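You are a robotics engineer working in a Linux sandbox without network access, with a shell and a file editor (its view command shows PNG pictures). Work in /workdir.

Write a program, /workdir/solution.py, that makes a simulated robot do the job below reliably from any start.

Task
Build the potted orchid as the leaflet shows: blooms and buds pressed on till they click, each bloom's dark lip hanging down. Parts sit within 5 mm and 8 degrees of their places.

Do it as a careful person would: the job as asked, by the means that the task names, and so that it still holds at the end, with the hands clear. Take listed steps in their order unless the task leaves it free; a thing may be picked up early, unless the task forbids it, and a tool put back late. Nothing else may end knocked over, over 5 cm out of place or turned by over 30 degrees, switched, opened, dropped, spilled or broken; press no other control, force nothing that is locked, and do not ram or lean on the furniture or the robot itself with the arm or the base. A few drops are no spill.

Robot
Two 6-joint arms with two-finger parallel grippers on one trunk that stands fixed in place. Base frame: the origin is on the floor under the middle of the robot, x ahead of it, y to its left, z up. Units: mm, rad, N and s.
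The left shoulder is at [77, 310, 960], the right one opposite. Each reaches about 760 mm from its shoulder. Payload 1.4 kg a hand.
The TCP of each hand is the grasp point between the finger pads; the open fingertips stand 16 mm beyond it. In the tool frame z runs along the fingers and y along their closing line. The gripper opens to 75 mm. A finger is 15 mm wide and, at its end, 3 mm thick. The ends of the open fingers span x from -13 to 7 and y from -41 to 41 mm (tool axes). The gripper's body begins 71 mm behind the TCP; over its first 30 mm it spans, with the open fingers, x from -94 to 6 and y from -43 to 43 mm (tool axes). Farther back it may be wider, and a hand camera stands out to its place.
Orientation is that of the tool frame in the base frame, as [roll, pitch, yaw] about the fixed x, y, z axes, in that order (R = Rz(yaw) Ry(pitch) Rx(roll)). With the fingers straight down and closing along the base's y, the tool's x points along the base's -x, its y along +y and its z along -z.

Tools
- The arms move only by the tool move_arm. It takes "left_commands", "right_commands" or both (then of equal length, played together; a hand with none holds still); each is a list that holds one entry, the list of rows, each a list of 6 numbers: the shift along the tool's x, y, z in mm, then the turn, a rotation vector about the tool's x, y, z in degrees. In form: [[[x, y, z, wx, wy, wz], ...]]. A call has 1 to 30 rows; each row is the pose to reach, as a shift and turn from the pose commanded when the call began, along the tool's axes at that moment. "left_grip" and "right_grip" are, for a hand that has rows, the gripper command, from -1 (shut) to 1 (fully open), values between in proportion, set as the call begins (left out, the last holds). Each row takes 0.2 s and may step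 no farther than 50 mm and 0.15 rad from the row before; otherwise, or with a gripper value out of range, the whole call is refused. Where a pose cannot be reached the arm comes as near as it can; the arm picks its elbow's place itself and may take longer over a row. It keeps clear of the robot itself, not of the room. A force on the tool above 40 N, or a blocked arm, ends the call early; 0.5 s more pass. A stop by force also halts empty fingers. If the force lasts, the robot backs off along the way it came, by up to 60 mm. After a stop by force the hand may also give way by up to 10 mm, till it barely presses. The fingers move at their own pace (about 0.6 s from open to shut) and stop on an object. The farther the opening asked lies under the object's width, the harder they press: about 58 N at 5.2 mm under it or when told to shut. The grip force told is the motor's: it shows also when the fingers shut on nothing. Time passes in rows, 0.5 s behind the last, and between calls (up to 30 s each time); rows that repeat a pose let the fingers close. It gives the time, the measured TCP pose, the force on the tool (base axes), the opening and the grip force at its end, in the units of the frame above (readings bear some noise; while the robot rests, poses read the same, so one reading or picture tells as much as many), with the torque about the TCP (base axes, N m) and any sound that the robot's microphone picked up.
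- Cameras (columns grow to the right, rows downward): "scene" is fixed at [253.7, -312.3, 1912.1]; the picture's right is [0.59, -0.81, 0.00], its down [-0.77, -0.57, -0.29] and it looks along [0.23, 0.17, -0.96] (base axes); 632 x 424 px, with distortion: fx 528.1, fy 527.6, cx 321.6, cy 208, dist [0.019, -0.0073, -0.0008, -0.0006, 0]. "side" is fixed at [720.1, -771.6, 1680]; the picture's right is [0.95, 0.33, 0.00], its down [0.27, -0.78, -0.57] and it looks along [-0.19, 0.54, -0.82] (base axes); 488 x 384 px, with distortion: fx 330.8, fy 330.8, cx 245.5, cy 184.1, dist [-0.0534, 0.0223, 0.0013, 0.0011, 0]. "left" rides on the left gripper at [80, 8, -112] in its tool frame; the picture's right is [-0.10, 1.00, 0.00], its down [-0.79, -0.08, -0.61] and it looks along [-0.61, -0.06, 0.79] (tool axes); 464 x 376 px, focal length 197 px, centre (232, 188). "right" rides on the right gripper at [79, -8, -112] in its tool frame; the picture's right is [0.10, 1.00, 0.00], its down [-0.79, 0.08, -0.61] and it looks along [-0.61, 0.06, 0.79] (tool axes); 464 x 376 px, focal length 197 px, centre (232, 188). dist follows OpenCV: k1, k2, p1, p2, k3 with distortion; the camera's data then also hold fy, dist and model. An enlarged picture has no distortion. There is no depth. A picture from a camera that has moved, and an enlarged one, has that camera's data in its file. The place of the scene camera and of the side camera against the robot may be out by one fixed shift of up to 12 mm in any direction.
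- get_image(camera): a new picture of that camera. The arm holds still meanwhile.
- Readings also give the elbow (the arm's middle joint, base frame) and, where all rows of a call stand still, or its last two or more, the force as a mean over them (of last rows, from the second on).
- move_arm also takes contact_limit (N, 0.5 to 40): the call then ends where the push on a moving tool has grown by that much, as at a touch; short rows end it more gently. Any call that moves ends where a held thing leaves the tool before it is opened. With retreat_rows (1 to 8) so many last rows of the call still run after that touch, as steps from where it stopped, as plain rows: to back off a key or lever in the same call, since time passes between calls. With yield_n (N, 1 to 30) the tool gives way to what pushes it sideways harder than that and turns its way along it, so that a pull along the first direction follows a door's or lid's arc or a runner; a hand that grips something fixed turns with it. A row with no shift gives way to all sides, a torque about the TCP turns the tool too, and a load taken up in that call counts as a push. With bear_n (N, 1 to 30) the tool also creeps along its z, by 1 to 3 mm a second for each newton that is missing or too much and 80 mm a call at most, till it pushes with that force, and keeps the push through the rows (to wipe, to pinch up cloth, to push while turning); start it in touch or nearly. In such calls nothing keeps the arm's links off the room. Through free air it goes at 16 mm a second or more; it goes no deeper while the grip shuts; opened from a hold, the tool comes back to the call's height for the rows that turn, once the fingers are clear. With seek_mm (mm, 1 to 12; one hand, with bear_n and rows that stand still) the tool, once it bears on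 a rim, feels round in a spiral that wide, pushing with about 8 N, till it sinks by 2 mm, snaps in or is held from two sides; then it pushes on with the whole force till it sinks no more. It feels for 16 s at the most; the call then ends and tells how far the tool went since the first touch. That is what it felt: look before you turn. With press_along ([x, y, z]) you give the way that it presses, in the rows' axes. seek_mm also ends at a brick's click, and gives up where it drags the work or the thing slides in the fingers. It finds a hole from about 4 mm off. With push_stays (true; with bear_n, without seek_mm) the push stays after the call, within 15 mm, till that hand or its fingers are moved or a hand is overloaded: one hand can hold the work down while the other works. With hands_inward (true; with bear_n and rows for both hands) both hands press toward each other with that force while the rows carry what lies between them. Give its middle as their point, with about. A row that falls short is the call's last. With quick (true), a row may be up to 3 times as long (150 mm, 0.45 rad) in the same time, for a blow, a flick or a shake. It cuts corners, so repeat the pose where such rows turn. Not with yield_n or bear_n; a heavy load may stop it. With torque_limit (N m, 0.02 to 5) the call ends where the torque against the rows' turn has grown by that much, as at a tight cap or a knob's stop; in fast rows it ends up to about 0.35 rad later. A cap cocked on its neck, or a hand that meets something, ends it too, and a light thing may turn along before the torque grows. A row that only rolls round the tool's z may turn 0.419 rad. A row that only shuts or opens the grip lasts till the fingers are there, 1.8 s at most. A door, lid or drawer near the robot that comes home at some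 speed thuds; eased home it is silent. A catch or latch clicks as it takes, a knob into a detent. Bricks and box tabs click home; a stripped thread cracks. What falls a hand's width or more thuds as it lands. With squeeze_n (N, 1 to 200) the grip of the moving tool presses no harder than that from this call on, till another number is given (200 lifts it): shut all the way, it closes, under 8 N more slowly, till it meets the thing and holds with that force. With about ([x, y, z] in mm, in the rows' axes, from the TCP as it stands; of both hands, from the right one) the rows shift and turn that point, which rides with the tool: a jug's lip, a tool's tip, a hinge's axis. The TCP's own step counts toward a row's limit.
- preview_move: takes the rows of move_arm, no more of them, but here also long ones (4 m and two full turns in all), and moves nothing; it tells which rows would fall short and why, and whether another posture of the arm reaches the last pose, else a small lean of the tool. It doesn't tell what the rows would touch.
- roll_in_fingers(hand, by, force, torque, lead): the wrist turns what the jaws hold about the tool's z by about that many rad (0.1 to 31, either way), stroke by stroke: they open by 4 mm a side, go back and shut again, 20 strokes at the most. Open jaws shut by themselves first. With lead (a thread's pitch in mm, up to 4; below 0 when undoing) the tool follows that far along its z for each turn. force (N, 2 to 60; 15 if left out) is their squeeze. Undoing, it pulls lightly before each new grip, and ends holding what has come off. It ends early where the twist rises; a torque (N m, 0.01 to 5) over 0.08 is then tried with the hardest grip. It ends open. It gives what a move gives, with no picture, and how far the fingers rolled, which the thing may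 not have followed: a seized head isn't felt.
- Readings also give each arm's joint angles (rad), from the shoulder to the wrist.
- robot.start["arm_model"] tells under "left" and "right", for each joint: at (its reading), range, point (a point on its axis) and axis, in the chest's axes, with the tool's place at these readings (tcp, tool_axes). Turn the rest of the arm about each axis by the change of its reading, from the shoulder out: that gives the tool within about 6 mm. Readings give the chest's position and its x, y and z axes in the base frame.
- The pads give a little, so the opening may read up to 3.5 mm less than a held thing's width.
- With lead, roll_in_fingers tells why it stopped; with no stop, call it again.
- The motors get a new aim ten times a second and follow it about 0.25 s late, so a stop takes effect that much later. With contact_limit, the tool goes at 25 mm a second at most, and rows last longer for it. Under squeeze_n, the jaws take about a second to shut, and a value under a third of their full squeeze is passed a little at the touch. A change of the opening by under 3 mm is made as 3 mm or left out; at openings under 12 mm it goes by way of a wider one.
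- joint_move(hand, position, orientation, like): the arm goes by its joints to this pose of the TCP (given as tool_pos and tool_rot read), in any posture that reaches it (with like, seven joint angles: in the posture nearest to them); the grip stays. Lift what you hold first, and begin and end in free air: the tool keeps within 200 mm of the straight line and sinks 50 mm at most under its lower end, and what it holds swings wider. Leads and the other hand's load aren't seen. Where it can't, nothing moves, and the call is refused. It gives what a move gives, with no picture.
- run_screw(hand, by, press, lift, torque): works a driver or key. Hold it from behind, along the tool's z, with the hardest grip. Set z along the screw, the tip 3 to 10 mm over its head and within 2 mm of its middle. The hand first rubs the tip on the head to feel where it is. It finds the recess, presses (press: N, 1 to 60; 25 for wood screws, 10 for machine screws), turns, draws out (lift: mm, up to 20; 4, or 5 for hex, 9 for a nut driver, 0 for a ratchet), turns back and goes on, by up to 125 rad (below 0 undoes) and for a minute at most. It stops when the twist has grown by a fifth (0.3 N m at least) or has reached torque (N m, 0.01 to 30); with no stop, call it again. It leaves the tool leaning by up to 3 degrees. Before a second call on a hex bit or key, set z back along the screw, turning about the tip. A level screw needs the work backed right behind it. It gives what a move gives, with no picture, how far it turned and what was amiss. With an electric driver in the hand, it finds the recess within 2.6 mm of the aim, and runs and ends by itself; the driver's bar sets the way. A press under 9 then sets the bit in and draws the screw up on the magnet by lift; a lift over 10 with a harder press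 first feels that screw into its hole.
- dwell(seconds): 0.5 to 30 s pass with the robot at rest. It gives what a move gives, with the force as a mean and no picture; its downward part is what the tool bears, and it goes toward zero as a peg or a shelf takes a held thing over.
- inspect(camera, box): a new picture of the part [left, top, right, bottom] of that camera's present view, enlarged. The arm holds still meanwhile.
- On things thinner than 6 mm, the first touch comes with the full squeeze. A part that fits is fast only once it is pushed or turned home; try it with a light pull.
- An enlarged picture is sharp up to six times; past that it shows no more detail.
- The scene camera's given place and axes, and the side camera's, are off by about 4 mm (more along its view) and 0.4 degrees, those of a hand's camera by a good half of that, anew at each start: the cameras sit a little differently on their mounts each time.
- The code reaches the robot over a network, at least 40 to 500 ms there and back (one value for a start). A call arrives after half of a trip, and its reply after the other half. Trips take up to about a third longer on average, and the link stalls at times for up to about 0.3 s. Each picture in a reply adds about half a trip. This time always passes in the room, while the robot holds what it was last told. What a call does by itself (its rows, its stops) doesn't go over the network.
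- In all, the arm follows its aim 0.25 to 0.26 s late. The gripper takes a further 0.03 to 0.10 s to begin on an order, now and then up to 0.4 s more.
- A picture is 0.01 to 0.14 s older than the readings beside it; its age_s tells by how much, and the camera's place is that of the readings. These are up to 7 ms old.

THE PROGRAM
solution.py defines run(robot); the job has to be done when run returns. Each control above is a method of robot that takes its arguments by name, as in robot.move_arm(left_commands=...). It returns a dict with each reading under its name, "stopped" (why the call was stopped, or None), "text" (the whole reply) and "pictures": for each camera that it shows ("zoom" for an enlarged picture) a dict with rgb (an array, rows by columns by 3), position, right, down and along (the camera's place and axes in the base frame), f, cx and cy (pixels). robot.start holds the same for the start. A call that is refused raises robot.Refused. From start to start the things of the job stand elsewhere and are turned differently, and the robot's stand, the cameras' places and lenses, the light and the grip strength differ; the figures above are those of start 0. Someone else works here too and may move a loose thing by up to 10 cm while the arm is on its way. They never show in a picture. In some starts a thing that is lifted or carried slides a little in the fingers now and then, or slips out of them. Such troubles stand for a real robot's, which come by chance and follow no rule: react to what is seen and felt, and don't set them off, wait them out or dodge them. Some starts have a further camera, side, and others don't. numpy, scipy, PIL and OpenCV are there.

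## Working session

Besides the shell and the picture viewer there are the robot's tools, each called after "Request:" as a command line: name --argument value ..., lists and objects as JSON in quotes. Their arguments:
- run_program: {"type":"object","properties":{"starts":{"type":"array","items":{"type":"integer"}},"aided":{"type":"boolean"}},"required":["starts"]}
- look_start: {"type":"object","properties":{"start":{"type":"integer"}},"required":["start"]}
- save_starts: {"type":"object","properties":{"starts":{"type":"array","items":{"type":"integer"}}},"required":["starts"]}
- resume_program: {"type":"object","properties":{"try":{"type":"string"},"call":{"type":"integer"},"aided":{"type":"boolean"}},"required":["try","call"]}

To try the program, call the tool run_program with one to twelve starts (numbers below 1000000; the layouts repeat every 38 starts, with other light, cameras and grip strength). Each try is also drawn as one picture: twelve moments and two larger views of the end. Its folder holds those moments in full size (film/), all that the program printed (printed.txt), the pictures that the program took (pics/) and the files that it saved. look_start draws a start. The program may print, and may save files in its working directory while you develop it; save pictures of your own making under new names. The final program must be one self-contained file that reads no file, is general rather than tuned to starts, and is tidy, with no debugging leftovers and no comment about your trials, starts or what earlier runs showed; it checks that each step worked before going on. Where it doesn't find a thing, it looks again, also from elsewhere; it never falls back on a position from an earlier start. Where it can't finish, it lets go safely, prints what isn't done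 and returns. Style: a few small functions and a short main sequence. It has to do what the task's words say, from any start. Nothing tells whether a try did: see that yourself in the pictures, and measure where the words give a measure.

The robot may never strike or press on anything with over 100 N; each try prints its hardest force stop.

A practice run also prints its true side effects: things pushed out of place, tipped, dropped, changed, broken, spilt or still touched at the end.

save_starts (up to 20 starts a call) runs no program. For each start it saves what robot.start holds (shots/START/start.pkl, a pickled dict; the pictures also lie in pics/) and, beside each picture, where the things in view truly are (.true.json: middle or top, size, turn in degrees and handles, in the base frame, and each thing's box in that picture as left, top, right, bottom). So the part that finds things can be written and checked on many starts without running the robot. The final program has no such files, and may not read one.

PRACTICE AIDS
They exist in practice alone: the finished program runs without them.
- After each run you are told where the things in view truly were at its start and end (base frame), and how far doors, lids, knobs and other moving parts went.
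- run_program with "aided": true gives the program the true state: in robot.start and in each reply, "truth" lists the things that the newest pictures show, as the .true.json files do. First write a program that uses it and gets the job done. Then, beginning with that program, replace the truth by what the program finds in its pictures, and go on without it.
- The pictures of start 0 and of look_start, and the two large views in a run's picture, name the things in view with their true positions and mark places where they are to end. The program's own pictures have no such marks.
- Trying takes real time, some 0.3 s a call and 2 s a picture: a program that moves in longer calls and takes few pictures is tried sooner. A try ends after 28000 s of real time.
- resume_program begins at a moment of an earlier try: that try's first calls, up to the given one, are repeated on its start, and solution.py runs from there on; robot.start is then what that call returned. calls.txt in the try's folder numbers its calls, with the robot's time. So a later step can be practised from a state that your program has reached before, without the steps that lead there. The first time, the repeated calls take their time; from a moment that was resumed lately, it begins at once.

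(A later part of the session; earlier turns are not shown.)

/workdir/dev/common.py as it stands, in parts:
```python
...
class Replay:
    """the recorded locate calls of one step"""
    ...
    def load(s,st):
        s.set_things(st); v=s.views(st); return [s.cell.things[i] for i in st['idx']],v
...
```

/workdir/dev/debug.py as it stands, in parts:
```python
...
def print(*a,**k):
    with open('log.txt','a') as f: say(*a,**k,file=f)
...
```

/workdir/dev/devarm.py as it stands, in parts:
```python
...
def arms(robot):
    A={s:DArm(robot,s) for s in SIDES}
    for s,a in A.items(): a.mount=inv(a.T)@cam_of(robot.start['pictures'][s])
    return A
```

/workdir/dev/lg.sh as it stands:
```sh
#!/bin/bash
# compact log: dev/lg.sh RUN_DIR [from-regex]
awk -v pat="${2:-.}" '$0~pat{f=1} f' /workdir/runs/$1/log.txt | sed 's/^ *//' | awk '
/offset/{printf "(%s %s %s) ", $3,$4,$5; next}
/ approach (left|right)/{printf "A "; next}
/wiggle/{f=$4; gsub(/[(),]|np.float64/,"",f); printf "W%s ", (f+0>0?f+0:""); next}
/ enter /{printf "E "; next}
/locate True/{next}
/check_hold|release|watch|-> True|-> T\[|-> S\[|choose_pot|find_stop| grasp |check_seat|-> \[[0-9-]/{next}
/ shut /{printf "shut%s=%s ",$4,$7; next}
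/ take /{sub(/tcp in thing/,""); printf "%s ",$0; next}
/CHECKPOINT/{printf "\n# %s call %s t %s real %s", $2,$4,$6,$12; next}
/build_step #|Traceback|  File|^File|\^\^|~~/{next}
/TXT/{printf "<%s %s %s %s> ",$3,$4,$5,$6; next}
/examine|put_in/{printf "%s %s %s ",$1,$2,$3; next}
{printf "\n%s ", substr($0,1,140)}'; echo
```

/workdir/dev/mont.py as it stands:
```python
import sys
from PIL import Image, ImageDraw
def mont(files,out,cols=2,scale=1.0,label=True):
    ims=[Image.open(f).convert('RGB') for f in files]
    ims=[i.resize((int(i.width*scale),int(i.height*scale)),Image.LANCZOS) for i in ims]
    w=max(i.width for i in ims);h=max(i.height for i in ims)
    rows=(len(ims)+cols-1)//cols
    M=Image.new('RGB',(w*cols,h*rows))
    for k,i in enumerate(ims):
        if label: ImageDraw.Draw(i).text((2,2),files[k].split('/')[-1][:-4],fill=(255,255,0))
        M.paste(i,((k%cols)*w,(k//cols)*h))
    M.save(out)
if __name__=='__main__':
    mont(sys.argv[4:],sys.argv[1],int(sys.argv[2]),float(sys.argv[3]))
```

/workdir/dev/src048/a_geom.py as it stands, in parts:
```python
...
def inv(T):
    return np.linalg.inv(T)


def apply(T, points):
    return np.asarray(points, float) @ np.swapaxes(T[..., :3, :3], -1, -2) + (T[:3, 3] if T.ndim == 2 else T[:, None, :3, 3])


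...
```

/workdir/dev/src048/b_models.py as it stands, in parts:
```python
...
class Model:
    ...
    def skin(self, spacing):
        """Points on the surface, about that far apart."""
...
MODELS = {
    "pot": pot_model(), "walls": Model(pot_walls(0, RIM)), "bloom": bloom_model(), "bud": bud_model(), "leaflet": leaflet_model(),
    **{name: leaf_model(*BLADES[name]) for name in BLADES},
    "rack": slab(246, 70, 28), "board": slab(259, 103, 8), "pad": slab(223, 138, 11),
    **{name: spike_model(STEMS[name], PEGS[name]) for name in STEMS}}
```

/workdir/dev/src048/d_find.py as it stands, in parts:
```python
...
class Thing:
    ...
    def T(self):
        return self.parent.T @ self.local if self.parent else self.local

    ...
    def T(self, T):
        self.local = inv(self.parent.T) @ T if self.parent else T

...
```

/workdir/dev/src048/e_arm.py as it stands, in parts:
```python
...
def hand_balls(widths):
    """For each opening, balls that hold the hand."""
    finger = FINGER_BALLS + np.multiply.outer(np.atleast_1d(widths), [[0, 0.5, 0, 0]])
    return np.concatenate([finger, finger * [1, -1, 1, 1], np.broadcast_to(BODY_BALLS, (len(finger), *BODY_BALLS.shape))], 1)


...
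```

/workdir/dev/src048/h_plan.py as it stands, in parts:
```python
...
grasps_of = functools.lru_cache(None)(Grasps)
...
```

Request:
run_program --starts '[29,30,31,32]'

```text
start 29: the program ran to its end; ended at 4221 s after 1650 calls; force stops 1, the hardest at 40 N; side effects: none; picture: runs/048_start29/film.png
truly, at the start (base frame, mm): orchid pot middle [574.0, -93.0, 779.0], turned 120.0 degrees; long orchid leaf middle [375.0, -84.0, 770.0], turned 0.0 degrees; long orchid leaf middle [375.0, 52.0, 770.0], turned 0.0 degrees; short orchid leaf middle [386.0, -16.0, 762.0], turned -163.0 degrees; short orchid leaf middle [419.0, -155.0, 749.0], turned 10.0 degrees; tall flower spike middle [522.0, 288.0, 759.0], turned -32.0 degrees; short flower spike middle [519.0, -331.0, 759.0], turned -139.0 degrees; orchid bloom middle [273.0, 116.0, 749.0], turned -62.0 degrees; orchid bloom middle [397.0, 134.0, 757.0], turned -55.0 degrees; orchid bloom middle [268.0, 241.0, 749.0], turned 140.0 degrees; orchid bloom middle [397.0, 208.0, 757.0], turned -40.0 degrees; orchid bloom middle [329.0, 447.0, 749.0], turned 100.0 degrees; orchid bloom middle [591.0, 27.0, 749.0], turned 106.0 degrees; orchid bud middle [293.0, 172.0, 747.0], turned 56.0 degrees; orchid bloom middle [344.0, -573.0, 749.0], turned -105.0 degrees; orchid bloom middle [397.0, -234.0, 757.0], turned -55.0 degrees
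truly, at the end (base frame, mm): orchid pot middle [490.0, -90.0, 779.0], turned 70.0 degrees; long orchid leaf middle [459.0, -175.0, 818.0], turned -110.0 degrees; long orchid leaf middle [521.0, -4.0, 818.0], turned 70.0 degrees; short orchid leaf middle [429.0, -67.0, 819.0], turned 160.0 degrees; short orchid leaf middle [551.0, -112.0, 819.0], turned -20.0 degrees; tall flower spike middle [519.0, 11.0, 897.0], turned -110.0 degrees; short flower spike middle [454.0, -178.0, 882.0], turned -110.0 degrees; orchid bloom middle [525.0, 63.0, 1012.0], turned -110.0 degrees; orchid bloom middle [502.0, -3.0, 990.0], turned -110.0 degrees; orchid bloom middle [504.0, -1.0, 936.0], turned -110.0 degrees; orchid bloom middle [458.0, -139.0, 890.0], turned -110.0 degrees; orchid bloom middle [493.0, -33.0, 893.0], turned -110.0 degrees; orchid bloom middle [485.0, -52.0, 943.0], turned -110.0 degrees; orchid bud middle [536.0, 101.0, 984.0], turned 73.0 degrees; orchid bloom middle [444.0, -179.0, 983.0], turned -110.0 degrees; orchid bloom middle [518.0, 40.0, 962.0], turned -110.0 degrees
done 19 troubles 6 calls 1650 t 4220.7 pics 606 cpu 537 real 4781

start 30: the program ran to its end; ended at 1099 s after 395 calls; force stops 0; side effects: none; picture: runs/048_start30/film.png
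truly, at the start (base frame, mm): orchid pot middle [678.0, -1.0, 779.0], turned 93.0 degrees; long orchid leaf middle [532.0, 15.0, 770.0], turned 4.0 degrees; long orchid leaf middle [524.0, 151.0, 770.0], turned 4.0 degrees; short orchid leaf middle [508.0, 81.0, 770.0], turned 4.0 degrees; short orchid leaf middle [516.0, -54.0, 770.0], turned 4.0 degrees; tall flower spike middle [751.0, 348.0, 759.0], turned -37.0 degrees; short flower spike middle [676.0, -268.0, 759.0], turned -135.0 degrees; orchid bloom middle [406.0, 217.0, 749.0], turned -99.0 degrees; orchid bloom middle [548.0, 226.0, 757.0], turned -56.0 degrees; orchid bloom middle [500.0, 551.0, 749.0], turned -150.0 degrees; orchid bloom middle [549.0, 300.0, 757.0], turned -41.0 degrees; orchid bloom middle [442.0, 403.0, 749.0], turned 104.0 degrees; orchid bloom middle [551.0, 374.0, 757.0], turned -136.0 degrees; orchid bud middle [428.0, 478.0, 747.0], turned 135.0 degrees; orchid bloom middle [474.0, -123.0, 757.0], turned -94.0 degrees; orchid bloom middle [548.0, -128.0, 757.0], turned -59.0 degrees
truly, at the end (base frame, mm): orchid pot middle [755.0, 36.0, 779.0], turned 92.0 degrees; long orchid leaf middle [614.0, -309.0, 763.0], turned -68.0 degrees; long orchid leaf middle [524.0, -367.0, 754.0], turned -91.0 degrees; short orchid leaf middle [509.0, 89.0, 770.0], turned 3.0 degrees; short orchid leaf middle [613.0, -304.0, 768.0], turned -59.0 degrees; tall flower spike middle [751.0, 348.0, 759.0], turned -37.0 degrees; short flower spike middle [677.0, -268.0, 759.0], turned -135.0 degrees; orchid bloom middle [406.0, 217.0, 749.0], turned -99.0 degrees; orchid bloom middle [548.0, 226.0, 757.0], turned -56.0 degrees; orchid bloom middle [500.0, 551.0, 749.0], turned -150.0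 degrees; orchid bloom middle [550.0, 300.0, 757.0], turned -41.0 degrees; orchid bloom middle [442.0, 403.0, 749.0], turned 104.0 degrees; orchid bloom middle [551.0, 374.0, 757.0], turned -136.0 degrees; orchid bud middle [428.0, 478.0, 747.0], turned 135.0 degrees; orchid bloom middle [475.0, -123.0, 757.0], turned -94.0 degrees; orchid bloom middle [512.0, 412.0, 757.0], turned -60.0 degrees
ep, seat)
    ~~~~~~~^^^^^^^^^^^^^^^^^^^^^^^^
  File "solution.py", line 2986, in attempt
    return _attempt2(cell,step,*details,**k)
  File "solution.py", line 2969, in attempt
    return _attempt(cell,step,*details,**k)
  File "solution.py", line 2811, in attempt
    free_hands(cell)
    ~~~~~~~~~~^^^^^^
  File "solution.py", line 2981, in free_hands
    if LIMIT['seen']>LIMIT['troubles']: checkpoint(cell,'c_end'); raise RuntimeError('too many troubles')
                                                                  ^^^^^^^^^^^^^^^^^^^^^^^^^^^^^^^^^^^^^^^
RuntimeError: too many troubles

done 0 troubles 15 calls 395 t 1072.3 pics 208 cpu 374 real 1189

start 31: the program ran to its end; ended at 5349 s after 2094 calls; force stops 2, the hardest at 388 N; side effects: none; picture: runs/048_start31/film.png
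truly, at the start (base frame, mm): orchid pot middle [657.0, -76.0, 779.0], turned -176.0 degrees; long orchid leaf middle [475.0, -84.0, 770.0], turned 0.0 degrees; long orchid leaf middle [475.0, 52.0, 770.0], turned 0.0 degrees; short orchid leaf middle [465.0, -15.0, 762.0], turned -179.0 degrees; short orchid leaf middle [455.0, -152.0, 770.0], turned 0.0 degrees; tall flower spike middle [627.0, 246.0, 759.0], turned -35.0 degrees; short flower spike middle [632.0, -351.0, 759.0], turned -130.0 degrees; orchid bloom middle [446.0, 118.0, 757.0], turned -89.0 degrees; orchid bloom middle [520.0, 120.0, 757.0], turned -54.0 degrees; orchid bloom middle [537.0, 471.0, 749.0], turned -50.0 degrees; orchid bloom middle [518.0, 194.0, 757.0], turned -39.0 degrees; orchid bloom middle [711.0, 29.0, 749.0], turned 95.0 degrees; orchid bloom middle [436.0, 274.0, 757.0], turned -101.0 degrees; orchid bud middle [402.0, 455.0, 747.0], turned -84.0 degrees; orchid bloom middle [614.0, 22.0, 749.0], turned -100.0 degrees; orchid bloom middle [548.0, -149.0, 749.0], turned 30.0 degrees
truly, at the end (base frame, mm): orchid pot middle [504.0, -109.0, 779.0], turned -102.0 degrees; long orchid leaf middle [524.0, -20.0, 818.0], turned 78.0 degrees; long orchid leaf middle [485.0, -198.0, 818.0], turned -102.0 degrees; short orchid leaf middle [441.0, -95.0, 819.0], turned 168.0 degrees; short orchid leaf middle [568.0, -123.0, 819.0], turned -12.0 degrees; tall flower spike middle [520.0, -5.0, 897.0], turned -102.0 degrees; short flower spike middle [479.0, -201.0, 882.0], turned -102.0 degrees; orchid bloom middle [506.0, -20.0, 936.0], turned -102.0 degrees; orchid bloom middle [504.0, -22.0, 990.0], turned -102.0 degrees; orchid bloom middle [500.0, -53.0, 893.0], turned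 -102.0 degrees; orchid bloom middle [478.0, -162.0, 889.0], turned -102.0 degrees; orchid bloom middle [470.0, -197.0, 928.0], turned -102.0 degrees; orchid bloom middle [495.0, -73.0, 943.0], turned -102.0 degrees; orchid bud middle [524.0, 86.0, 984.0], turned -107.0 degrees; orchid bloom middle [461.0, -242.0, 946.0], turned -102.0 degrees; orchid bloom middle [515.0, 23.0, 962.0], turned -102.0 degrees
ep, seat)
    ~~~~~~~^^^^^^^^^^^^^^^^^^^^^^^^
  File "solution.py", line 2986, in attempt
    return _attempt2(cell,step,*details,**k)
  File "solution.py", line 2969, in attempt
    return _attempt(cell,step,*details,**k)
  File "solution.py", line 2811, in attempt
    free_hands(cell)
    ~~~~~~~~~~^^^^^^
  File "solution.py", line 2981, in free_hands
    if LIMIT['seen']>LIMIT['troubles']: checkpoint(cell,'c_end'); raise RuntimeError('too many troubles')
                                                                  ^^^^^^^^^^^^^^^^^^^^^^^^^^^^^^^^^^^^^^^
RuntimeError: too many troubles

done 18 troubles 15 calls 2094 t 5347.8 pics 762 cpu 886 real 6135

start 32: the program ran to its end; ended at 4736 s after 1799 calls; force stops 0; side effects: none; picture: runs/048_start32/film.png
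truly, at the start (base frame, mm): orchid pot middle [575.0, 1.0, 779.0], turned -146.0 degrees; long orchid leaf middle [425.0, -84.0, 770.0], turned 0.0 degrees; long orchid leaf middle [425.0, 52.0, 770.0], turned 0.0 degrees; short orchid leaf middle [364.0, -28.0, 762.0], turned -6.0 degrees; short orchid leaf middle [405.0, -152.0, 770.0], turned 0.0 degrees; tall flower spike middle [573.0, 249.0, 759.0], turned -41.0 degrees; short flower spike middle [565.0, -324.0, 759.0], turned -135.0 degrees; orchid bloom middle [387.0, 187.0, 757.0], turned -140.0 degrees; orchid bloom middle [462.0, 141.0, 757.0], turned -54.0 degrees; orchid bloom middle [401.0, 473.0, 749.0], turned -124.0 degrees; orchid bloom middle [461.0, 215.0, 757.0], turned -39.0 degrees; orchid bloom middle [332.0, 275.0, 749.0], turned -27.0 degrees; orchid bloom middle [460.0, 289.0, 757.0], turned -134.0 degrees; orchid bud middle [405.0, 282.0, 755.0], turned -4.0 degrees; orchid bloom middle [599.0, -135.0, 749.0], turned 4.0 degrees; orchid bloom middle [514.0, -144.0, 749.0], turned -80.0 degrees
truly, at the end (base frame, mm): orchid pot middle [477.0, -90.0, 779.0], turned -121.0 degrees; long orchid leaf middle [431.0, -168.0, 818.0], turned -121.0 degrees; long orchid leaf middle [524.0, -12.0, 818.0], turned 59.0 degrees; short orchid leaf middle [422.0, -57.0, 819.0], turned 149.0 degrees; short orchid leaf middle [533.0, -123.0, 819.0], turned -31.0 degrees; tall flower spike middle [525.0, 4.0, 897.0], turned -121.0 degrees; short flower spike middle [425.0, -169.0, 882.0], turned -121.0 degrees; orchid bloom middle [507.0, -5.0, 936.0], turned -121.0 degrees; orchid bloom middle [445.0, -117.0, 941.0], turned -121.0 degrees; orchid bloom middle [480.0, -52.0, 943.0], turned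 -121.0 degrees; orchid bloom middle [437.0, -132.0, 890.0], turned -121.0 degrees; orchid bloom middle [541.0, 54.0, 1012.0], turned -121.0 degrees; orchid bloom middle [505.0, -7.0, 990.0], turned -121.0 degrees; orchid bud middle [558.0, 89.0, 984.0], turned 50.0 degrees; orchid bloom middle [415.0, -168.0, 982.0], turned -121.0 degrees; orchid bloom middle [491.0, -35.0, 893.0], turned -121.0 degrees
done 19 troubles 14 calls 1799 t 4735.9 pics 670 cpu 701 real 5449
```

```bash
cd /workdir; for r in 29 30 31 32; do echo == $r; grep -n "TROUBLE\|TXT" runs/048_start$r/log.txt | grep -v snap | cut -c1-210; done
```

```text
== 29
307: [412|1110] TROUBLE a bloom isn't where it was
355:  [487|1282] TROUBLE the fingers missed a bloom
627:  [832|2096] TROUBLE the bloom doesn't go in
666:   [889|2227] TROUBLE no hand gets to pinch the bloom
671:   [890|2231] TROUBLE no hand gets to pinch the bloom
673:   [890|2231] TROUBLE no hand gets to pinch the bloom
675:   [890|2231] TROUBLE no hand gets to pinch the bloom
704:    [917|2303] TROUBLE no hand gets to pinch the bloom
807:  [1040|2590] TROUBLE the bud doesn't go in
925:  [1185] TXT stopped in row 1 (left hand): the force on the tool passed its limit at 40 N (the readings are from after the stop); the commanded pose is now the measured one
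926:    [1186|2912] TROUBLE the left arm fell short: stopped in row 1 (left hand): the force on the tool passed its limit at 40 N (the readings are from after the stop); the commanded pose is now the measured o
== 30
36:   [82|270] TROUBLE a long leaf isn't where it was
53:  [107] TXT stopped in row 5 (right hand): the held thing left the tool; the commanded pose is now the measured one
54:    [108|330] TROUBLE the right arm fell short: stopped in row 5 (right hand): the held thing left the tool; the commanded pose is now the measured one
58:  [109|332] TROUBLE a long leaf isn't in the hand
131:  [210|629] TROUBLE the fingertips missed the pot's slots
143:  [226|670] TROUBLE no hand can move the pot
155:  [242|715] TROUBLE no hand can move the pot
167:  [258|760] TROUBLE no hand can move the pot
179:  [274|804] TROUBLE no hand can move the pot
191:  [290|849] TROUBLE no hand can move the pot
203:  [317|909] TROUBLE no hand can move the pot
215:  [334|959] TROUBLE no hand can move the pot
227:  [350|1004] TROUBLE no hand can move the pot
239:  [366|1050] TROUBLE no hand can move the pot
245: [366|1050] TROUBLE no grasp takes a long leaf to its place
250: [377|1072] TROUBLE no grasp takes a long leaf to its place
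255: [386|1072] TROUBLE no grasp takes a long leaf to its place
260: [395|1072] TROUBLE no grasp takes a long leaf to its place
== 31
214:  [328] TXT heard: thud
215:  [328] TXT stopped in row 1 (left hand): the force on the tool passed its limit at 388 N (the readings are from after the stop); the commanded pose is now the measured one
216:   [329|908] TROUBLE the left arm fell short: stopped in row 1 (left hand): the force on the tool passed its limit at 388 N (the readings are from after the stop); the commanded pose is now the measured one
345:   [493|1316] TROUBLE the fingers missed a short leaf
428: [601|1584] TROUBLE no grasp takes a short leaf to its place
453:   [652|1712] TROUBLE the fingers missed a short leaf
771:  [1061|2706] TROUBLE the bloom doesn't go in
871:  [1203|3051] TROUBLE the bloom doesn't go in
913:  [1277|3226] TROUBLE the bloom doesn't go in
925:  [1287] TXT stopped in row 1 (right hand): the force on the tool passed its limit at 40 N (the readings are from after the stop); the commanded pose is now the measured one
926:   [1288|3269] TROUBLE the right arm fell short: stopped in row 1 (right hand): the force on the tool passed its limit at 40 N (the readings are from after the stop); the commanded pose is now the measured 
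1157:   [1588|3986] TROUBLE no hand gets to pinch the bloom
1163:   [1591|3990] TROUBLE no hand gets to pinch the bloom
1165:   [1591|3990] TROUBLE no hand gets to pinch the bloom
1167:   [1591|3990] TROUBLE no hand gets to pinch the bloom
1292:  [1748|4418] TROUBLE the bloom doesn't go in
1479:   [1980|5056] TROUBLE the fingers missed a bud
1493: [1999|5102] TROUBLE no hand gets hold of a bud
1507: [2017|5151] TROUBLE no hand gets hold of a bud
1521: [2035|5197] TROUBLE no hand gets hold of a bud
1533:  [2057|5250] TROUBLE the fingers missed a bud
1547: [2075|5298] TROUBLE no hand gets hold of a bud
1561: [2094|5347] TROUBLE no hand gets hold of a bud
== 32
239: [320|881] TROUBLE no grasp takes a short leaf to its place
256:   [353|944] TROUBLE the hands can't pass a short leaf on
328: [453|1237] TROUBLE no grasp takes a short leaf to its place
675: [867|2288] TROUBLE a bud isn't where it was
1152:  [1455] TXT right hand out of reach, approached as far as the arm can: row 6 (row 6: the arm would meet the other arm; short by 2.0 mm and 0.07 rad)
1154:  [1457|3816] TROUBLE the right arm fell short: out of reach
1164:  [1463|3845] TROUBLE a place is beyond the right arm's reach
1165: [1463|3845] TROUBLE a hand finds no way to lay down what it holds
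1197:  [1502|3940] TROUBLE the bud isn't seen at its seat
1229:  [1541|4041] TROUBLE the bud isn't seen at its seat
1245: [1563|4105] TROUBLE a bud isn't where it was
1252: [1578|4141] TROUBLE a bud isn't where it was
1275:  [1613|4223] TROUBLE the bud isn't seen at its seat
1309:  [1656|4343] TROUBLE the bud isn't seen at its seat
1452:  [1737|4590] TROUBLE the fingers missed a bud
```

```bash
cd /workdir; sed -n 1,146p runs/048_start30/log.txt | cut -c1-190 | grep -v "approach\|check_hold"
```

```text
CHECKPOINT c_prepare call 0 t 0 pics 0 cpu 1 real 0
[2|9] search
CHECKPOINT c_calibrate call 11 t 10 pics 9 cpu 8 real 21
[11|9] calibrate
CHECKPOINT c_place_pot call 58 t 176 pics 29 cpu 25 real 145
[58|176] place_pot
 [58|176] choose_pot_place
  [58|176] -> T[560. -45. 740.] cpu 77.4
 [58|176] clear_away
  [58|176] find_stopover short leaf@[524 -58 768] S[532. -43. 794.]
   [58|176] -> [40.0,S[ 545. -291.  742.]] cpu 5.3
  [58|176] move_aside short leaf@[524 -58 768] S[ 545. -291.  742.]
   [58|176] examine right short leaf@[524 -58 768] T[478. -60. 782.]
    [62|218] locate True short leaf 0.70 [-0.6  1.6  1.8 -1.5 -1.  -0.2]
   [62|218] grasp right short leaf@[523 -55 771] 40
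    [66|227] enter right  miss [-0.1 -0.2 -0. ] 0.1deg F [-4.8, -2.8, 4.6]
    [68|230] shut right 35 N width 13.6
    [68|230] take right short leaf tcp in thing [-10.4   0.2  37.6] z [ 0.95  0.   -0.31] y [-0.  1. -0.] tilt 69
   [68|230] lift right
    [69|233] comes_along right rack@[496  42 754]
     [70|233] -> False cpu 0.1
    [71|233] locate True short leaf 0.85 [-0.9 -0.1 -0.4 -0.5  2.9  1.4]
   [71|233] lay_down right T[ 545. -291.  742.]
     [73|240] locate True short leaf 0.75 [-0.3  0.   0.  -0.1  1.   0.9]
    [76|247] enter right  miss [-0.3  0.4  7.5] 1.9deg F [-2.6, -0.2, 8.4]
    [76|247] release right
  [78|250] find_stopover long leaf@[532 146 768] S[557. -79. 794.] [pot@[560 -45 780],long leaf@[568  45 821]]
   [78|250] -> [20.0,S[ 590. -250.  740.]] cpu 4.8
  [78|250] move_aside long leaf@[532 146 768] S[ 590. -250.  740.]
   [78|250] examine right long leaf@[532 146 768] T[466. 143. 781.]
    [82|270] locate False long leaf 0.27 [ 0. -0.  0. -0.  0. -0.]
    [82|270] find_stray long leaf []
   [82|270] TROUBLE a long leaf isn't where it was
place_pot: a long leaf isn't where it was
[82|270] free_hands
[84|280] search
[93|280] place_pot
 [93|280] clear_away
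  [93|280] find_stopover long leaf@[533 147 768] S[557. -79. 794.] [pot@[560 -45 780],long leaf@[568  45 821]]
   [93|280] -> [6.2,S[ 576. -379.  740.]] cpu 3.5
  [93|280] move_aside long leaf@[533 147 768] S[ 576. -379.  740.]
   [93|280] examine right long leaf@[533 147 768] T[471. 141. 787.]
    [98|310] locate True long leaf 0.87 [-2.7  2.9  5.7  0.  -0.1  0.4]
   [98|310] grasp right long leaf@[530 150 774] 1723
    [104|324] enter right  miss [-0.5  1.4  0.4] 0.3deg F [-9.8, -9.7, 2.2]
    [106|327] shut right 35 N width 14.9
    [106|327] take right long leaf tcp in thing [-6.  -3.5 43.7] z [ 0.5   0.42 -0.76] y [-0.16  0.9   0.4 ] tilt 39
   [106|327] lift right
  [107] TXT stopped in row 5 (right hand): the held thing left the tool; the commanded pose is now the measured one
    [108|330] TROUBLE the right arm fell short: stopped in row 5 (right hand): the held thing left the tool; the commanded pose is now the measured one
place_pot: the right arm fell short: stopped in row 5 (right hand): the held thing left the tool; the commanded pose is now the measured one
[108|330] free_hands
  [109|332] TROUBLE a long leaf isn't in the hand
[109|332] search
[120|340] place_pot
 [120|340] clear_away
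  [120|340] find_stopover long leaf@[537 152 768] S[557. -79. 794.] [pot@[560 -45 780],long leaf@[568  45 821]]
   [120|340] -> [4.6,S[ 522. -335.  748.]] cpu 4.3
  [120|340] move_aside long leaf@[537 152 768] S[ 522. -335.  748.]
   [120|340] examine right long leaf@[537 152 768] T[471. 150. 784.]
    [125|372] locate True long leaf 0.71 [-2.2  2.4  6.3 -0.4  0.2  0.6]
   [125|372] grasp right long leaf@[535 155 774] 351
    [131|386] enter right  miss [-0.1 -0.1  0.4] 0.4deg F [-8.4, -11.9, 2.9]
    [133|388] shut right 35 N width 13.9
    [133|388] take right long leaf tcp in thing [-7.1  0.9 36.5] z [ 0.81  0.01 -0.59] y [-0.01  1.    0.  ] tilt 51
   [133|388] lift right
    [134|391] comes_along right rack@[498  48 754]
     [135|391] -> False cpu 0.1
    [136|391] locate True long leaf 0.78 [-1.5 -0.4  0.1 -0.7  3.7 -0. ]
   [136|391] lay_down right T[ 522. -335.  748.]
     [138|399] locate True long leaf 0.62 [-1.6 -0.2  1.1 -0.6  4.1 -0.3]
    [141|406] enter right  miss [2.4 2.3 2.9] 0.8deg F [-0.3, -0.5, 7.3]
    [141|406] release right
  [143|410] find_stopover long leaf@[542  16 768] S[557. -79. 794.] [pot@[560 -45 780],long leaf@[568  45 821]]
   [143|410] -> [20.0,S[ 584. -250.  740.]] cpu 5.6
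  [143|410] move_aside long leaf@[542  16 768] S[ 584. -250.  740.]
   [143|410] examine right long leaf@[542  16 768] T[476.  14. 782.]
    [148|434] locate True long leaf 0.71 [-1.7  3.8  1.6 -0.5 -1.1  0.9]
   [148|434] grasp right long leaf@[540  20 771] 43
    [152|442] enter right  miss [-0.7 -0.2 -1.2] 0.3deg F [-6.2, -4.1, 3.7]
    [154|445] shut right 35 N width 13.0
    [154|445] take right long leaf tcp in thing [-10.8  -0.6  36.1] z [ 0.95  0.   -0.31] y [-0.  1. -0.] tilt 69
   [154|445] lift right
    [155|448] comes_along right rack@[498  48 754]
     [156|448] -> False cpu 0.1
    [157|448] locate True long leaf 0.66 [ 0.1  0.1 -0.7 -0.  -0.1  0.3]
   [157|448] lay_down right T[ 584. -250.  740.]
     [159|456] locate True long leaf 0.55 [ 0.2  0.1 -2.1  0.1 -0.4  0.5]
    [162|462] enter right  miss [ 3.2  0.8 11. ] 1.9deg F [-0.2, 3.4, 7.9]
    [162|462] release right
  [164|466] find_stopover bloom@[ 556 -131  758] S[ 542. -181.  946.]
   [164|466] -> [1.0,S[512. 411. 748.]] cpu 10.1
  [164|466] move_aside bloom@[ 556 -131  758] S[512. 411. 748.]
   [164|466] examine left bloom@[ 556 -131  758] T[ 552. -128.  767.]
    [171|503] locate True bloom 0.80 [ 1.8 -0.8 -1.1 -1.3 -0.2  0. ]
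   [171|503] grasp left bloom@[ 557 -132  757] 2725
    [177|517] enter left  miss [ 0.3 -0.2  0.7] 0.1deg F [-11.8, 8.7, 3.6]
    [179|520] shut left 20 N width 41.9
    [179|520] take left bloom tcp in thing [-4.1 -1.6 19. ] z [ 0.76  0.27 -0.59] y [-0.34  0.94 -0.  ] tilt 54
   [179|520] lift left
    [181|523] locate True bloom 0.56 [-1.1 -0.4  0.3 -0.1 -0.4 -1.9]
   [181|523] lay_down left T[512. 411. 748.]
     [183|530] locate True bloom 0.63 [-1.9 -0.4 -4.6 -0.1 -0.3 -2.2]
    [186|538] enter left  miss [5.3 5.9 1.6] 1.0deg F [-5.7, -0.8, 3.9]
    [186|538] release left
  [188|542] find_stopover tall spike@[761 342 759] S[561. -31. 781.]
   [188|542] -> [inf] cpu 2.0
  [188|542] move_aside tall spike@[761 342 759]
   [188|542] examine left tall spike@[761 342 759]
    [192|576] locate True tall spike 0.95 [-5.9 -1.   5.5  0.7  0.   0.1]
 [192|576] drag_pot
  [199|603] locate True pot 0.95 [-1.2 -0.2  3.2  0.   0.   0. ]
  [205|620] enter right  miss [-0.5 -0.1  0.2] 0.3deg F [-0.5, 0.2, 2.7]
  [207|624] shut right 40 N width 0.0
  [210|629] TROUBLE the fingertips missed the pot's slots
place_pot: the fingertips missed the pot's slots
[210|629] free_hands
[212|638] search
[221|638] place_pot
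 [221|638] clear_away
  [221|638] find_stopover tall spike@[761 342 759] S[561. -31. 781.]
   [221|638] -> [inf] cpu 1.9
  [221|638] move_aside tall spike@[761 342 759]
   [221|638] examine left tall spike@[761 342 759]
    [226|670] locate True tall spike 0.96 [-5.7 -1.   5.6  0.7 -0.   0. ]
 [226|670] drag_pot
  [226|670] TROUBLE no hand can move the pot
place_pot: no hand can move the pot
[226|670] free_hands
[228|684] search
```

View /workdir/runs/048_start30/film.png

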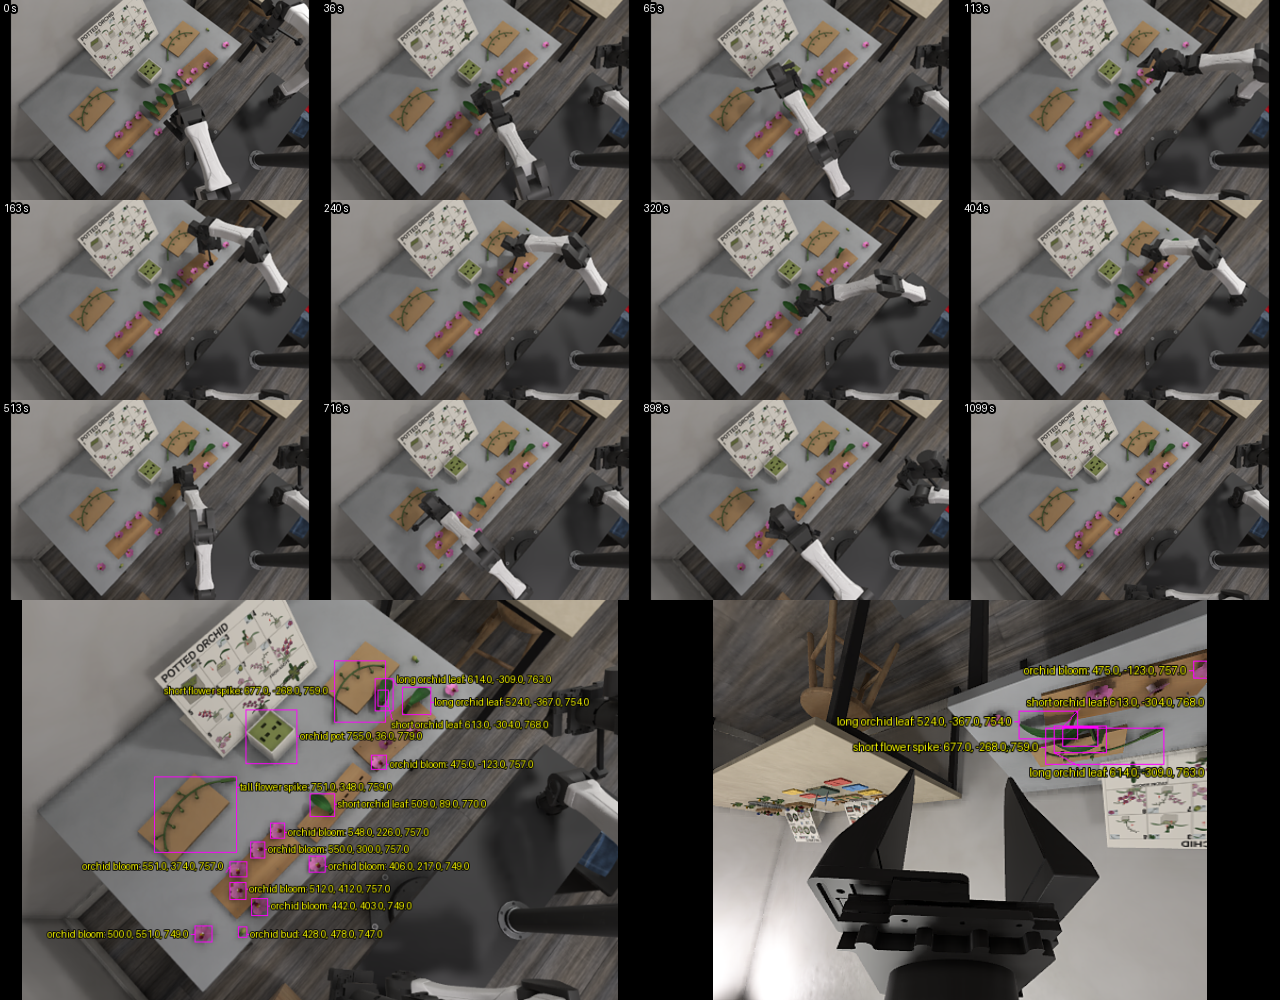

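```bash
cd /workdir; sed -n 196,232p runs/048_start31/log.txt | cut -c1-190; ls runs/048_start31 | grep "f03[123]"; sed -n 322,333p runs/048_start31/calls.txt | cut -c1-200; python dev/mont.py /tmp/m.png 1 0.9 runs/048_start31/f03[123]*.jpg
```

```text
   [310|862] shut left 35 N width 13.1
   [310|862] take left long leaf tcp in thing [-4.3 -2.2 34.3] z [-0.01 -0.01 -1.  ] y [-0.   -1.    0.01] tilt 18
  [310|862] lift left
  [311|865] check_hold left
   [312|865] locate True long leaf 0.89 [-0.4 -0.2  0.1 -0.5 -0.1  0.9]
  [312|865] lay_down left T[475. 418. 740.]
   [313|871] check_hold left
    [314|871] locate True long leaf 0.93 [-1.1  0.1  0.2  0.2  2.2 -0.4]
   [317|878] enter left  miss [-1.4  0.1  1.5] 0.7deg F [-3.9, -0.4, 6.3]
   [317|878] release left
 [319|882] find_stopover long leaf@[494 360 752] S[ 493. -140.  794.]
  [319|882] -> [4.5,S[ 497. -197.  740.]] cpu 1.9
 [319|882] move_aside long leaf@[494 360 752] S[ 497. -197.  740.]
  [319|882] examine left long leaf@[494 360 752] T[470. 416. 783.]
   [323|896] locate True long leaf 0.74 [-0.3  1.4 -1.6 -0.  -2.4  0.3]
  [323|896] grasp left long leaf@[496 362 753] 1717
   [326|903] approach left  miss [-0.7  0.6 -0.3] 0.3deg F [0.1, 2.5, 3.9]
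   [327|905] enter left  miss [0.3 1.3 1.1] 0.2deg F [-5.0, -1.9, 3.1]
  [328] TXT heard: thud
  [328] TXT stopped in row 1 (left hand): the force on the tool passed its limit at 388 N (the readings are from after the stop); the commanded pose is now the measured one
   [329|908] TROUBLE the left arm fell short: stopped in row 1 (left hand): the force on the tool passed its limit at 388 N (the readings are from after the stop); the commanded pose is now 
build_step: the left arm fell short: stopped in row 1 (left hand): the force on the tool passed its limit at 388 N (the readings are from after the stop); the commanded pose is now the measu
[329|908] free_hands
[331|920] search
[340|920] build_step #1 long leaf
 [340|920] find_stopover long leaf@[469 411 770] S[ 493. -140.  794.]
  [340|920] -> [40.0,S[505. 261. 793.]] cpu 9.9
 [340|920] move_aside long leaf@[469 411 770] S[505. 261. 793.]
  [340|920] examine left long leaf@[469 411 770] T[440. 457. 762.]
   [344|953] locate True long leaf 0.97 [-9.4  0.5 -5.2 -0.6 -2.2 -0.8]
  [344|953] grasp left long leaf@[463 420 771] 140
   [349|966] approach left  miss [ 0.7 -0.8 -0.3] 0.1deg F [0.1, -1.5, 3.3]
   [350|968] enter left  miss [ 0.7 -0.1  1.1] 0.1deg F [0.7, -1.5, 3.0]
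   [352|971] shut left 35 N width 13.1
   [352|971] take left long leaf tcp in thing [ 1.2 -0.7 25.5] z [-0.31 -0.01  0.95] y [-0.    1.    0.01] tilt 11
  [352|971] lift left
  [353|974] check_hold left
f0312.jpg
f0314.jpg
f0323.jpg
322 896.4 s move_arm
323 896.8 s inspect
324 898.3 s move_arm
325 900.3 s move_arm
326 903.1 s move_arm
327 905.5 s move_arm
328 907.2 s move_arm
329 908.5 s joint_move
330 914.2 s move_arm
331 920.4 s move_arm
332 920.9 s inspect
333 921.5 s inspect
```

View /tmp/m.png

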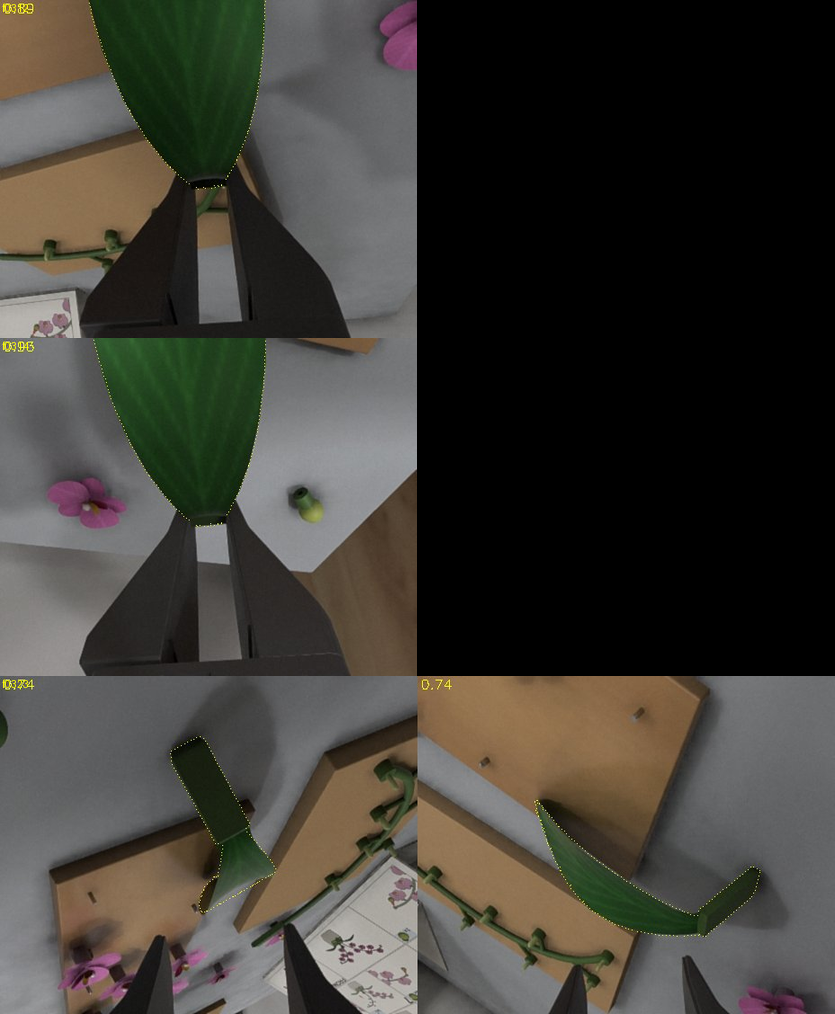

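```bash
cd /workdir; export OMP_NUM_THREADS=1 OPENBLAS_NUM_THREADS=1; cat > dev/f42.py <<'E'
exec(open('/workdir/dev/common.py').read())
run='048_start31'
r=Replay(run,-1); cell=r.cell
tr=pickle.load(open(f'/workdir/runs/{run}/trace.pkl','rb'))
st=[s for s in r.states if s['n']==323][0]
(thing,),views=r.load(st); thing.T=st['after'][0]
g=grasps_of('long leaf'); k=1717; print(g.T[k].round(2),g.width[k],g.cost[k]); P=thing.T@g.T[k]; print(P.round(2)); print(thing.T.round(2), thing.skin[:,2].min())
arm=cell.arms[0]
for n,side,qs,read,w,F in tr:
    if 325<=n<=331 and side=='left': arm.read=read; print(n,arm.T[:3,3].round(1),w,F)
pts=apply(inv(g.T[k]),MODELS['long leaf'].skin(1.2)); 
import PIL.Image as I
im=np.full((500,1000,3),255,np.uint8)
hb=hand_balls(g.width[k])[0]
for j,(a,b) in enumerate(((0,2),(1,2))):
    for p in pts: cv2.circle(im,(int(250+500*j+p[a]*3),int(200+p[b]*3)),1,(0,150,0),-1)
    for p in hb: cv2.circle(im,(int(250+500*j+p[a]*3),int(200+p[b]*3)),int(p[3]*3),(0,0,0),1)
I.fromarray(im).save('/tmp/m.png')
E
python dev/f42.py; grep -c thud runs/04[5-8]*/log.txt; dev/lg.sh 048_start31 | awk -F'[][|]' '$2>=200 && $2<=720' | cut -c1-330
```

```text
[[ -0.49  -0.16   0.85 -11.09]
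 [  0.28   0.9    0.33  -4.25]
 [ -0.82   0.4   -0.4   38.82]
 [  0.     0.     0.     1.  ]] 18.95 3.35
[[  0.02   0.83   0.56 470.2 ]
 [  0.74   0.36  -0.56 418.36]
 [ -0.67   0.43  -0.61 781.36]
 [  0.     0.     0.     1.  ]]
[[  0.33   0.94   0.09 474.23]
 [ -0.91   0.34  -0.24 419.11]
 [ -0.26  -0.01   0.97 740.97]
 [  0.     0.     0.     1.  ]] 740.6192724164649
325 [448.8 439.2 805.4] 33.0 [-5.7, -3.9, 2.1]
326 [458.9 428.3 793.1] 33.0 [0.1, 2.5, 3.9]
327 [471.1 417.7 782.4] 33.0 [-5.0, -1.9, 3.1]
329 [516.1 421.7 866.9] 0.0 [-1.4, 0.5, -2.0]
330 [ 175.9  392.4 1009.7] 0.0 [2.3, -1.4, 3.7]
runs/045_start24/log.txt:0
runs/045_start58/log.txt:0
runs/045_start59/log.txt:0
runs/045_start61/log.txt:0
runs/046_start25/log.txt:0
runs/046_start26/log.txt:0
runs/046_start27/log.txt:0
runs/046_start28/log.txt:0
runs/047_start28/log.txt:0
runs/047_start63/log.txt:0
runs/047_start64/log.txt:0
runs/047_start65/log.txt:0
runs/048_start29/log.txt:0
runs/048_start30/log.txt:0
runs/048_start31/log.txt:1
runs/048_start32/log.txt:0
[208|639] drag_pot A A E shut40=49.9 
[231|683] search 
[241|690] clear_away 
# c_build_step00 call 241 t 691 real 875[241|690] examine right A E shut35=13.1 [253|737] take right long leaf  [-9.8  0.1 38.9] z [ 0.67  0.   -0.74] y [-0.  1. -0.] tilt 25 
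[253|737] lift right [257|750] put_in right (1.1 37.0 2.6deg) A (1.5 27.8 1.6deg) W (4.0 22.5 1.3deg) (3.9 34.4 1.5deg) A (1.3 27.0 0.7deg) W (0.4 20.0 0.8deg) W4 (0.1 8.0 2.2deg) W2 (0.4 2.2 2.7deg) W2 (0.8 2.9 3.3deg) W5 (1.2 1.6 2.6deg) (0.4 0.2 2.8deg) 
[300|832] move_aside long leaf@[496 378 749] S[475. 418. 740.] [300|832] examine left A E shut35=13.1 [310|862] take left long leaf  [-4.3 -2.2 34.3] z [-0.01 -0.01 -1.  ] y [-0.   -1.    0.01] tilt 18 
[310|862] lift left 
[312|865] lay_down left T[475. 418. 740.] E 
[319|882] move_aside long leaf@[494 360 752] S[ 497. -197.  740.] [319|882] examine left A E <heard: thud  > <stopped in row 1> 
[329|908] TROUBLE the left arm fell short: stopped in row 1 (left hand): the force on the tool passed its limit at 388 N (the readings are f 
[329|908] free_hands 
[331|920] search 
[340|920] move_aside long leaf@[469 411 770] S[505. 261. 793.] [340|920] examine left A E shut35=13.1 [352|971] take left long leaf  [ 1.2 -0.7 25.5] z [-0.31 -0.01  0.95] y [-0.    1.    0.01] tilt 11 
[352|971] lift left 
[354|974] lay_down left T[505. 261. 793.] E [361|993] examine left A E shut35=4.2 [371|1024] take left long leaf  [-0.6 -4.9 17.1] z [-0.01  0.67  0.74] y [1.   0.01 0.  ] tilt 42 
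[371|1024] lift left 
[373|1027] hand_over left S[ 493. -140.  794.] 
[373|1027] find_meeting left S[ 493. -140.  794.] 
[373|1027] -> [T[462. 141. 908.],464] cpu 0.3 A E shut35=15.7 [387|1062] take right long leaf  [ 0.8  1.6 42.9] z [-0.1 -0.  -1. ] y [-0. -1.  0.] tilt 83 [392|1077] put_in right (0.9 32.7 4.3deg) A (0.5 27.4 1.2deg) W (0.7 19.6 1.0deg) W4 (0.7 3.2 0.8deg) W2 (0.3 1.3 0.7deg) (0.3 0.9 2.4deg) 
# c_build_step02 call 417 t 1126 real 1274[417|1126] examine right A E shut35=13.4 [431|1164] take right short leaf  [-8.8  0.2 35.8] z [ 0.74  0.   -0.67] y [-0.  1.  0.] tilt 21 
[431|1164] lift right [434|1174] put_in right (2.4 35.9 2.1deg) A (0.8 25.5 1.6deg) W (0.1 14.4 1.7deg) W2 (0.8 -0.0 1.5deg) (0.4 0.9 2.8deg) 
[455|1215] move_aside short leaf@[460 -12 759] S[ 513. -419.  742.] [455|1215] examine right A E shut35=32.6 [468|1252] take right short leaf  [35.7  0.8 56.4] z [-0.3  -0.   -0.95] y [ 0. -1.  0.] tilt 27 
[468|1252] lift right 
[470|1255] lay_down right T[ 513. -419.  742.] E [477|1276] examine right 
[481|1285] move_aside short leaf@[ 481 -428  761] S[ 561. -419.  742.] [481|1285] examine right A E 
[493|1316] TROUBLE the fingers missed a short leaf 
[493|1316] free_hands 
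[494|1323] search 
[514|1340] move_aside short leaf@[ 484 -421  753] S[ 503. -358.  747.] [514|1340] examine right A E shut35=4.2 [526|1381] take right short leaf  [-0.7  6.4 28.3] z [-0.   -0.87 -0.5 ] y [-1.  0.  0.] tilt 15 
[526|1381] lift right 
[528|1384] lay_down right T[ 503. -358.  747.] E 
[535|1401] move_aside short leaf@[ 531 -390  758] S[ 508. -337.  747.] [535|1401] examine right A E shut35=4.2 [546|1436] take right short leaf  [-1.8  5.8 27.2] z [-0.01 -0.99 -0.11] y [-1.    0.01  0.  ] tilt 4 
[546|1436] lift right 
[548|1439] lay_down right T[ 508. -337.  747.] E 
[555|1452] move_aside short leaf@[ 541 -365  757] S[ 437. -334.  755.] [555|1452] examine right A E shut35=4.2 [566|1487] take right short leaf  [-1.   6.1 27.1] z [-0.01 -0.99 -0.11] y [-1.    0.01  0.  ] tilt 4 
[566|1487] lift right 
[568|1490] lay_down right T[ 437. -334.  755.] E 
[575|1504] move_aside short leaf@[ 456 -376  766] S[473. 248. 750.] [575|1504] examine right A E shut35=7.0 [587|1539] take right short leaf  [26.4  9.7 53.1] z [ 0.86 -0.51  0.03] y [ 0.03 -0.   -1.  ] tilt 64 
[587|1539] lift right 
[589|1542] lay_down right T[473. 248. 750.] E 
[597|1565] move_aside short leaf@[482 295 762] S[ 494. -396.  742.] [597|1565] examine right 
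[601|1584] locate False short leaf 0.01 [-0.  0.  0. -0. -0.  0.] 
[601|1584] find_stray short leaf [] 
[601|1584] free_hands 
[604|1605] search [624|1622] examine left A E shut35=4.8 [634|1661] take left short leaf  [-0.2 -5.3 19.9] z [0.   0.5  0.87] y [ 1.  0. -0.] tilt 32 
[634|1661] lift left 
[636|1664] hand_over left S[ 473. -102.  794.] 
[636|1664] find_meeting left S[ 473. -102.  794.] 
[636|1664] -> [T[496. 153. 884.],935] cpu 0.3 A E shut35=19.5 
[652|1712] TROUBLE the fingers missed a short leaf 
[652|1712] free_hands 
[655|1723] find_spare_place left 
[655|1723] lay_down left T[521. 263. 781.] E 
[662|1757] search [682|1775] examine left A E shut35=4.2 [692|1812] take left short leaf  [-1.  -4.6 22.1] z [-0.    0.87  0.5 ] y [1. 0. 0.] tilt 60 
[692|1812] lift left 
[694|1814] hand_over left S[ 473. -102.  794.] 
[694|1814] find_meeting left S[ 473. -102.  794.] 
[694|1814] -> [T[431. 102. 939.],934] cpu 0.2 A E shut35=15.4 [707|1849] take right short leaf  [-2.7  0.6 42.7] z [-0.21 -0.   -0.98] y [-0. -1.  0.] tilt 72 [712|1863] put_in right (4.5 31.0 1.1deg) A (0.4 24.1 0.7deg) W (0.2 15.9 0.5deg) W2 (0.3 0.3 0.5deg) (0.2 0.5 1.8deg) 
```

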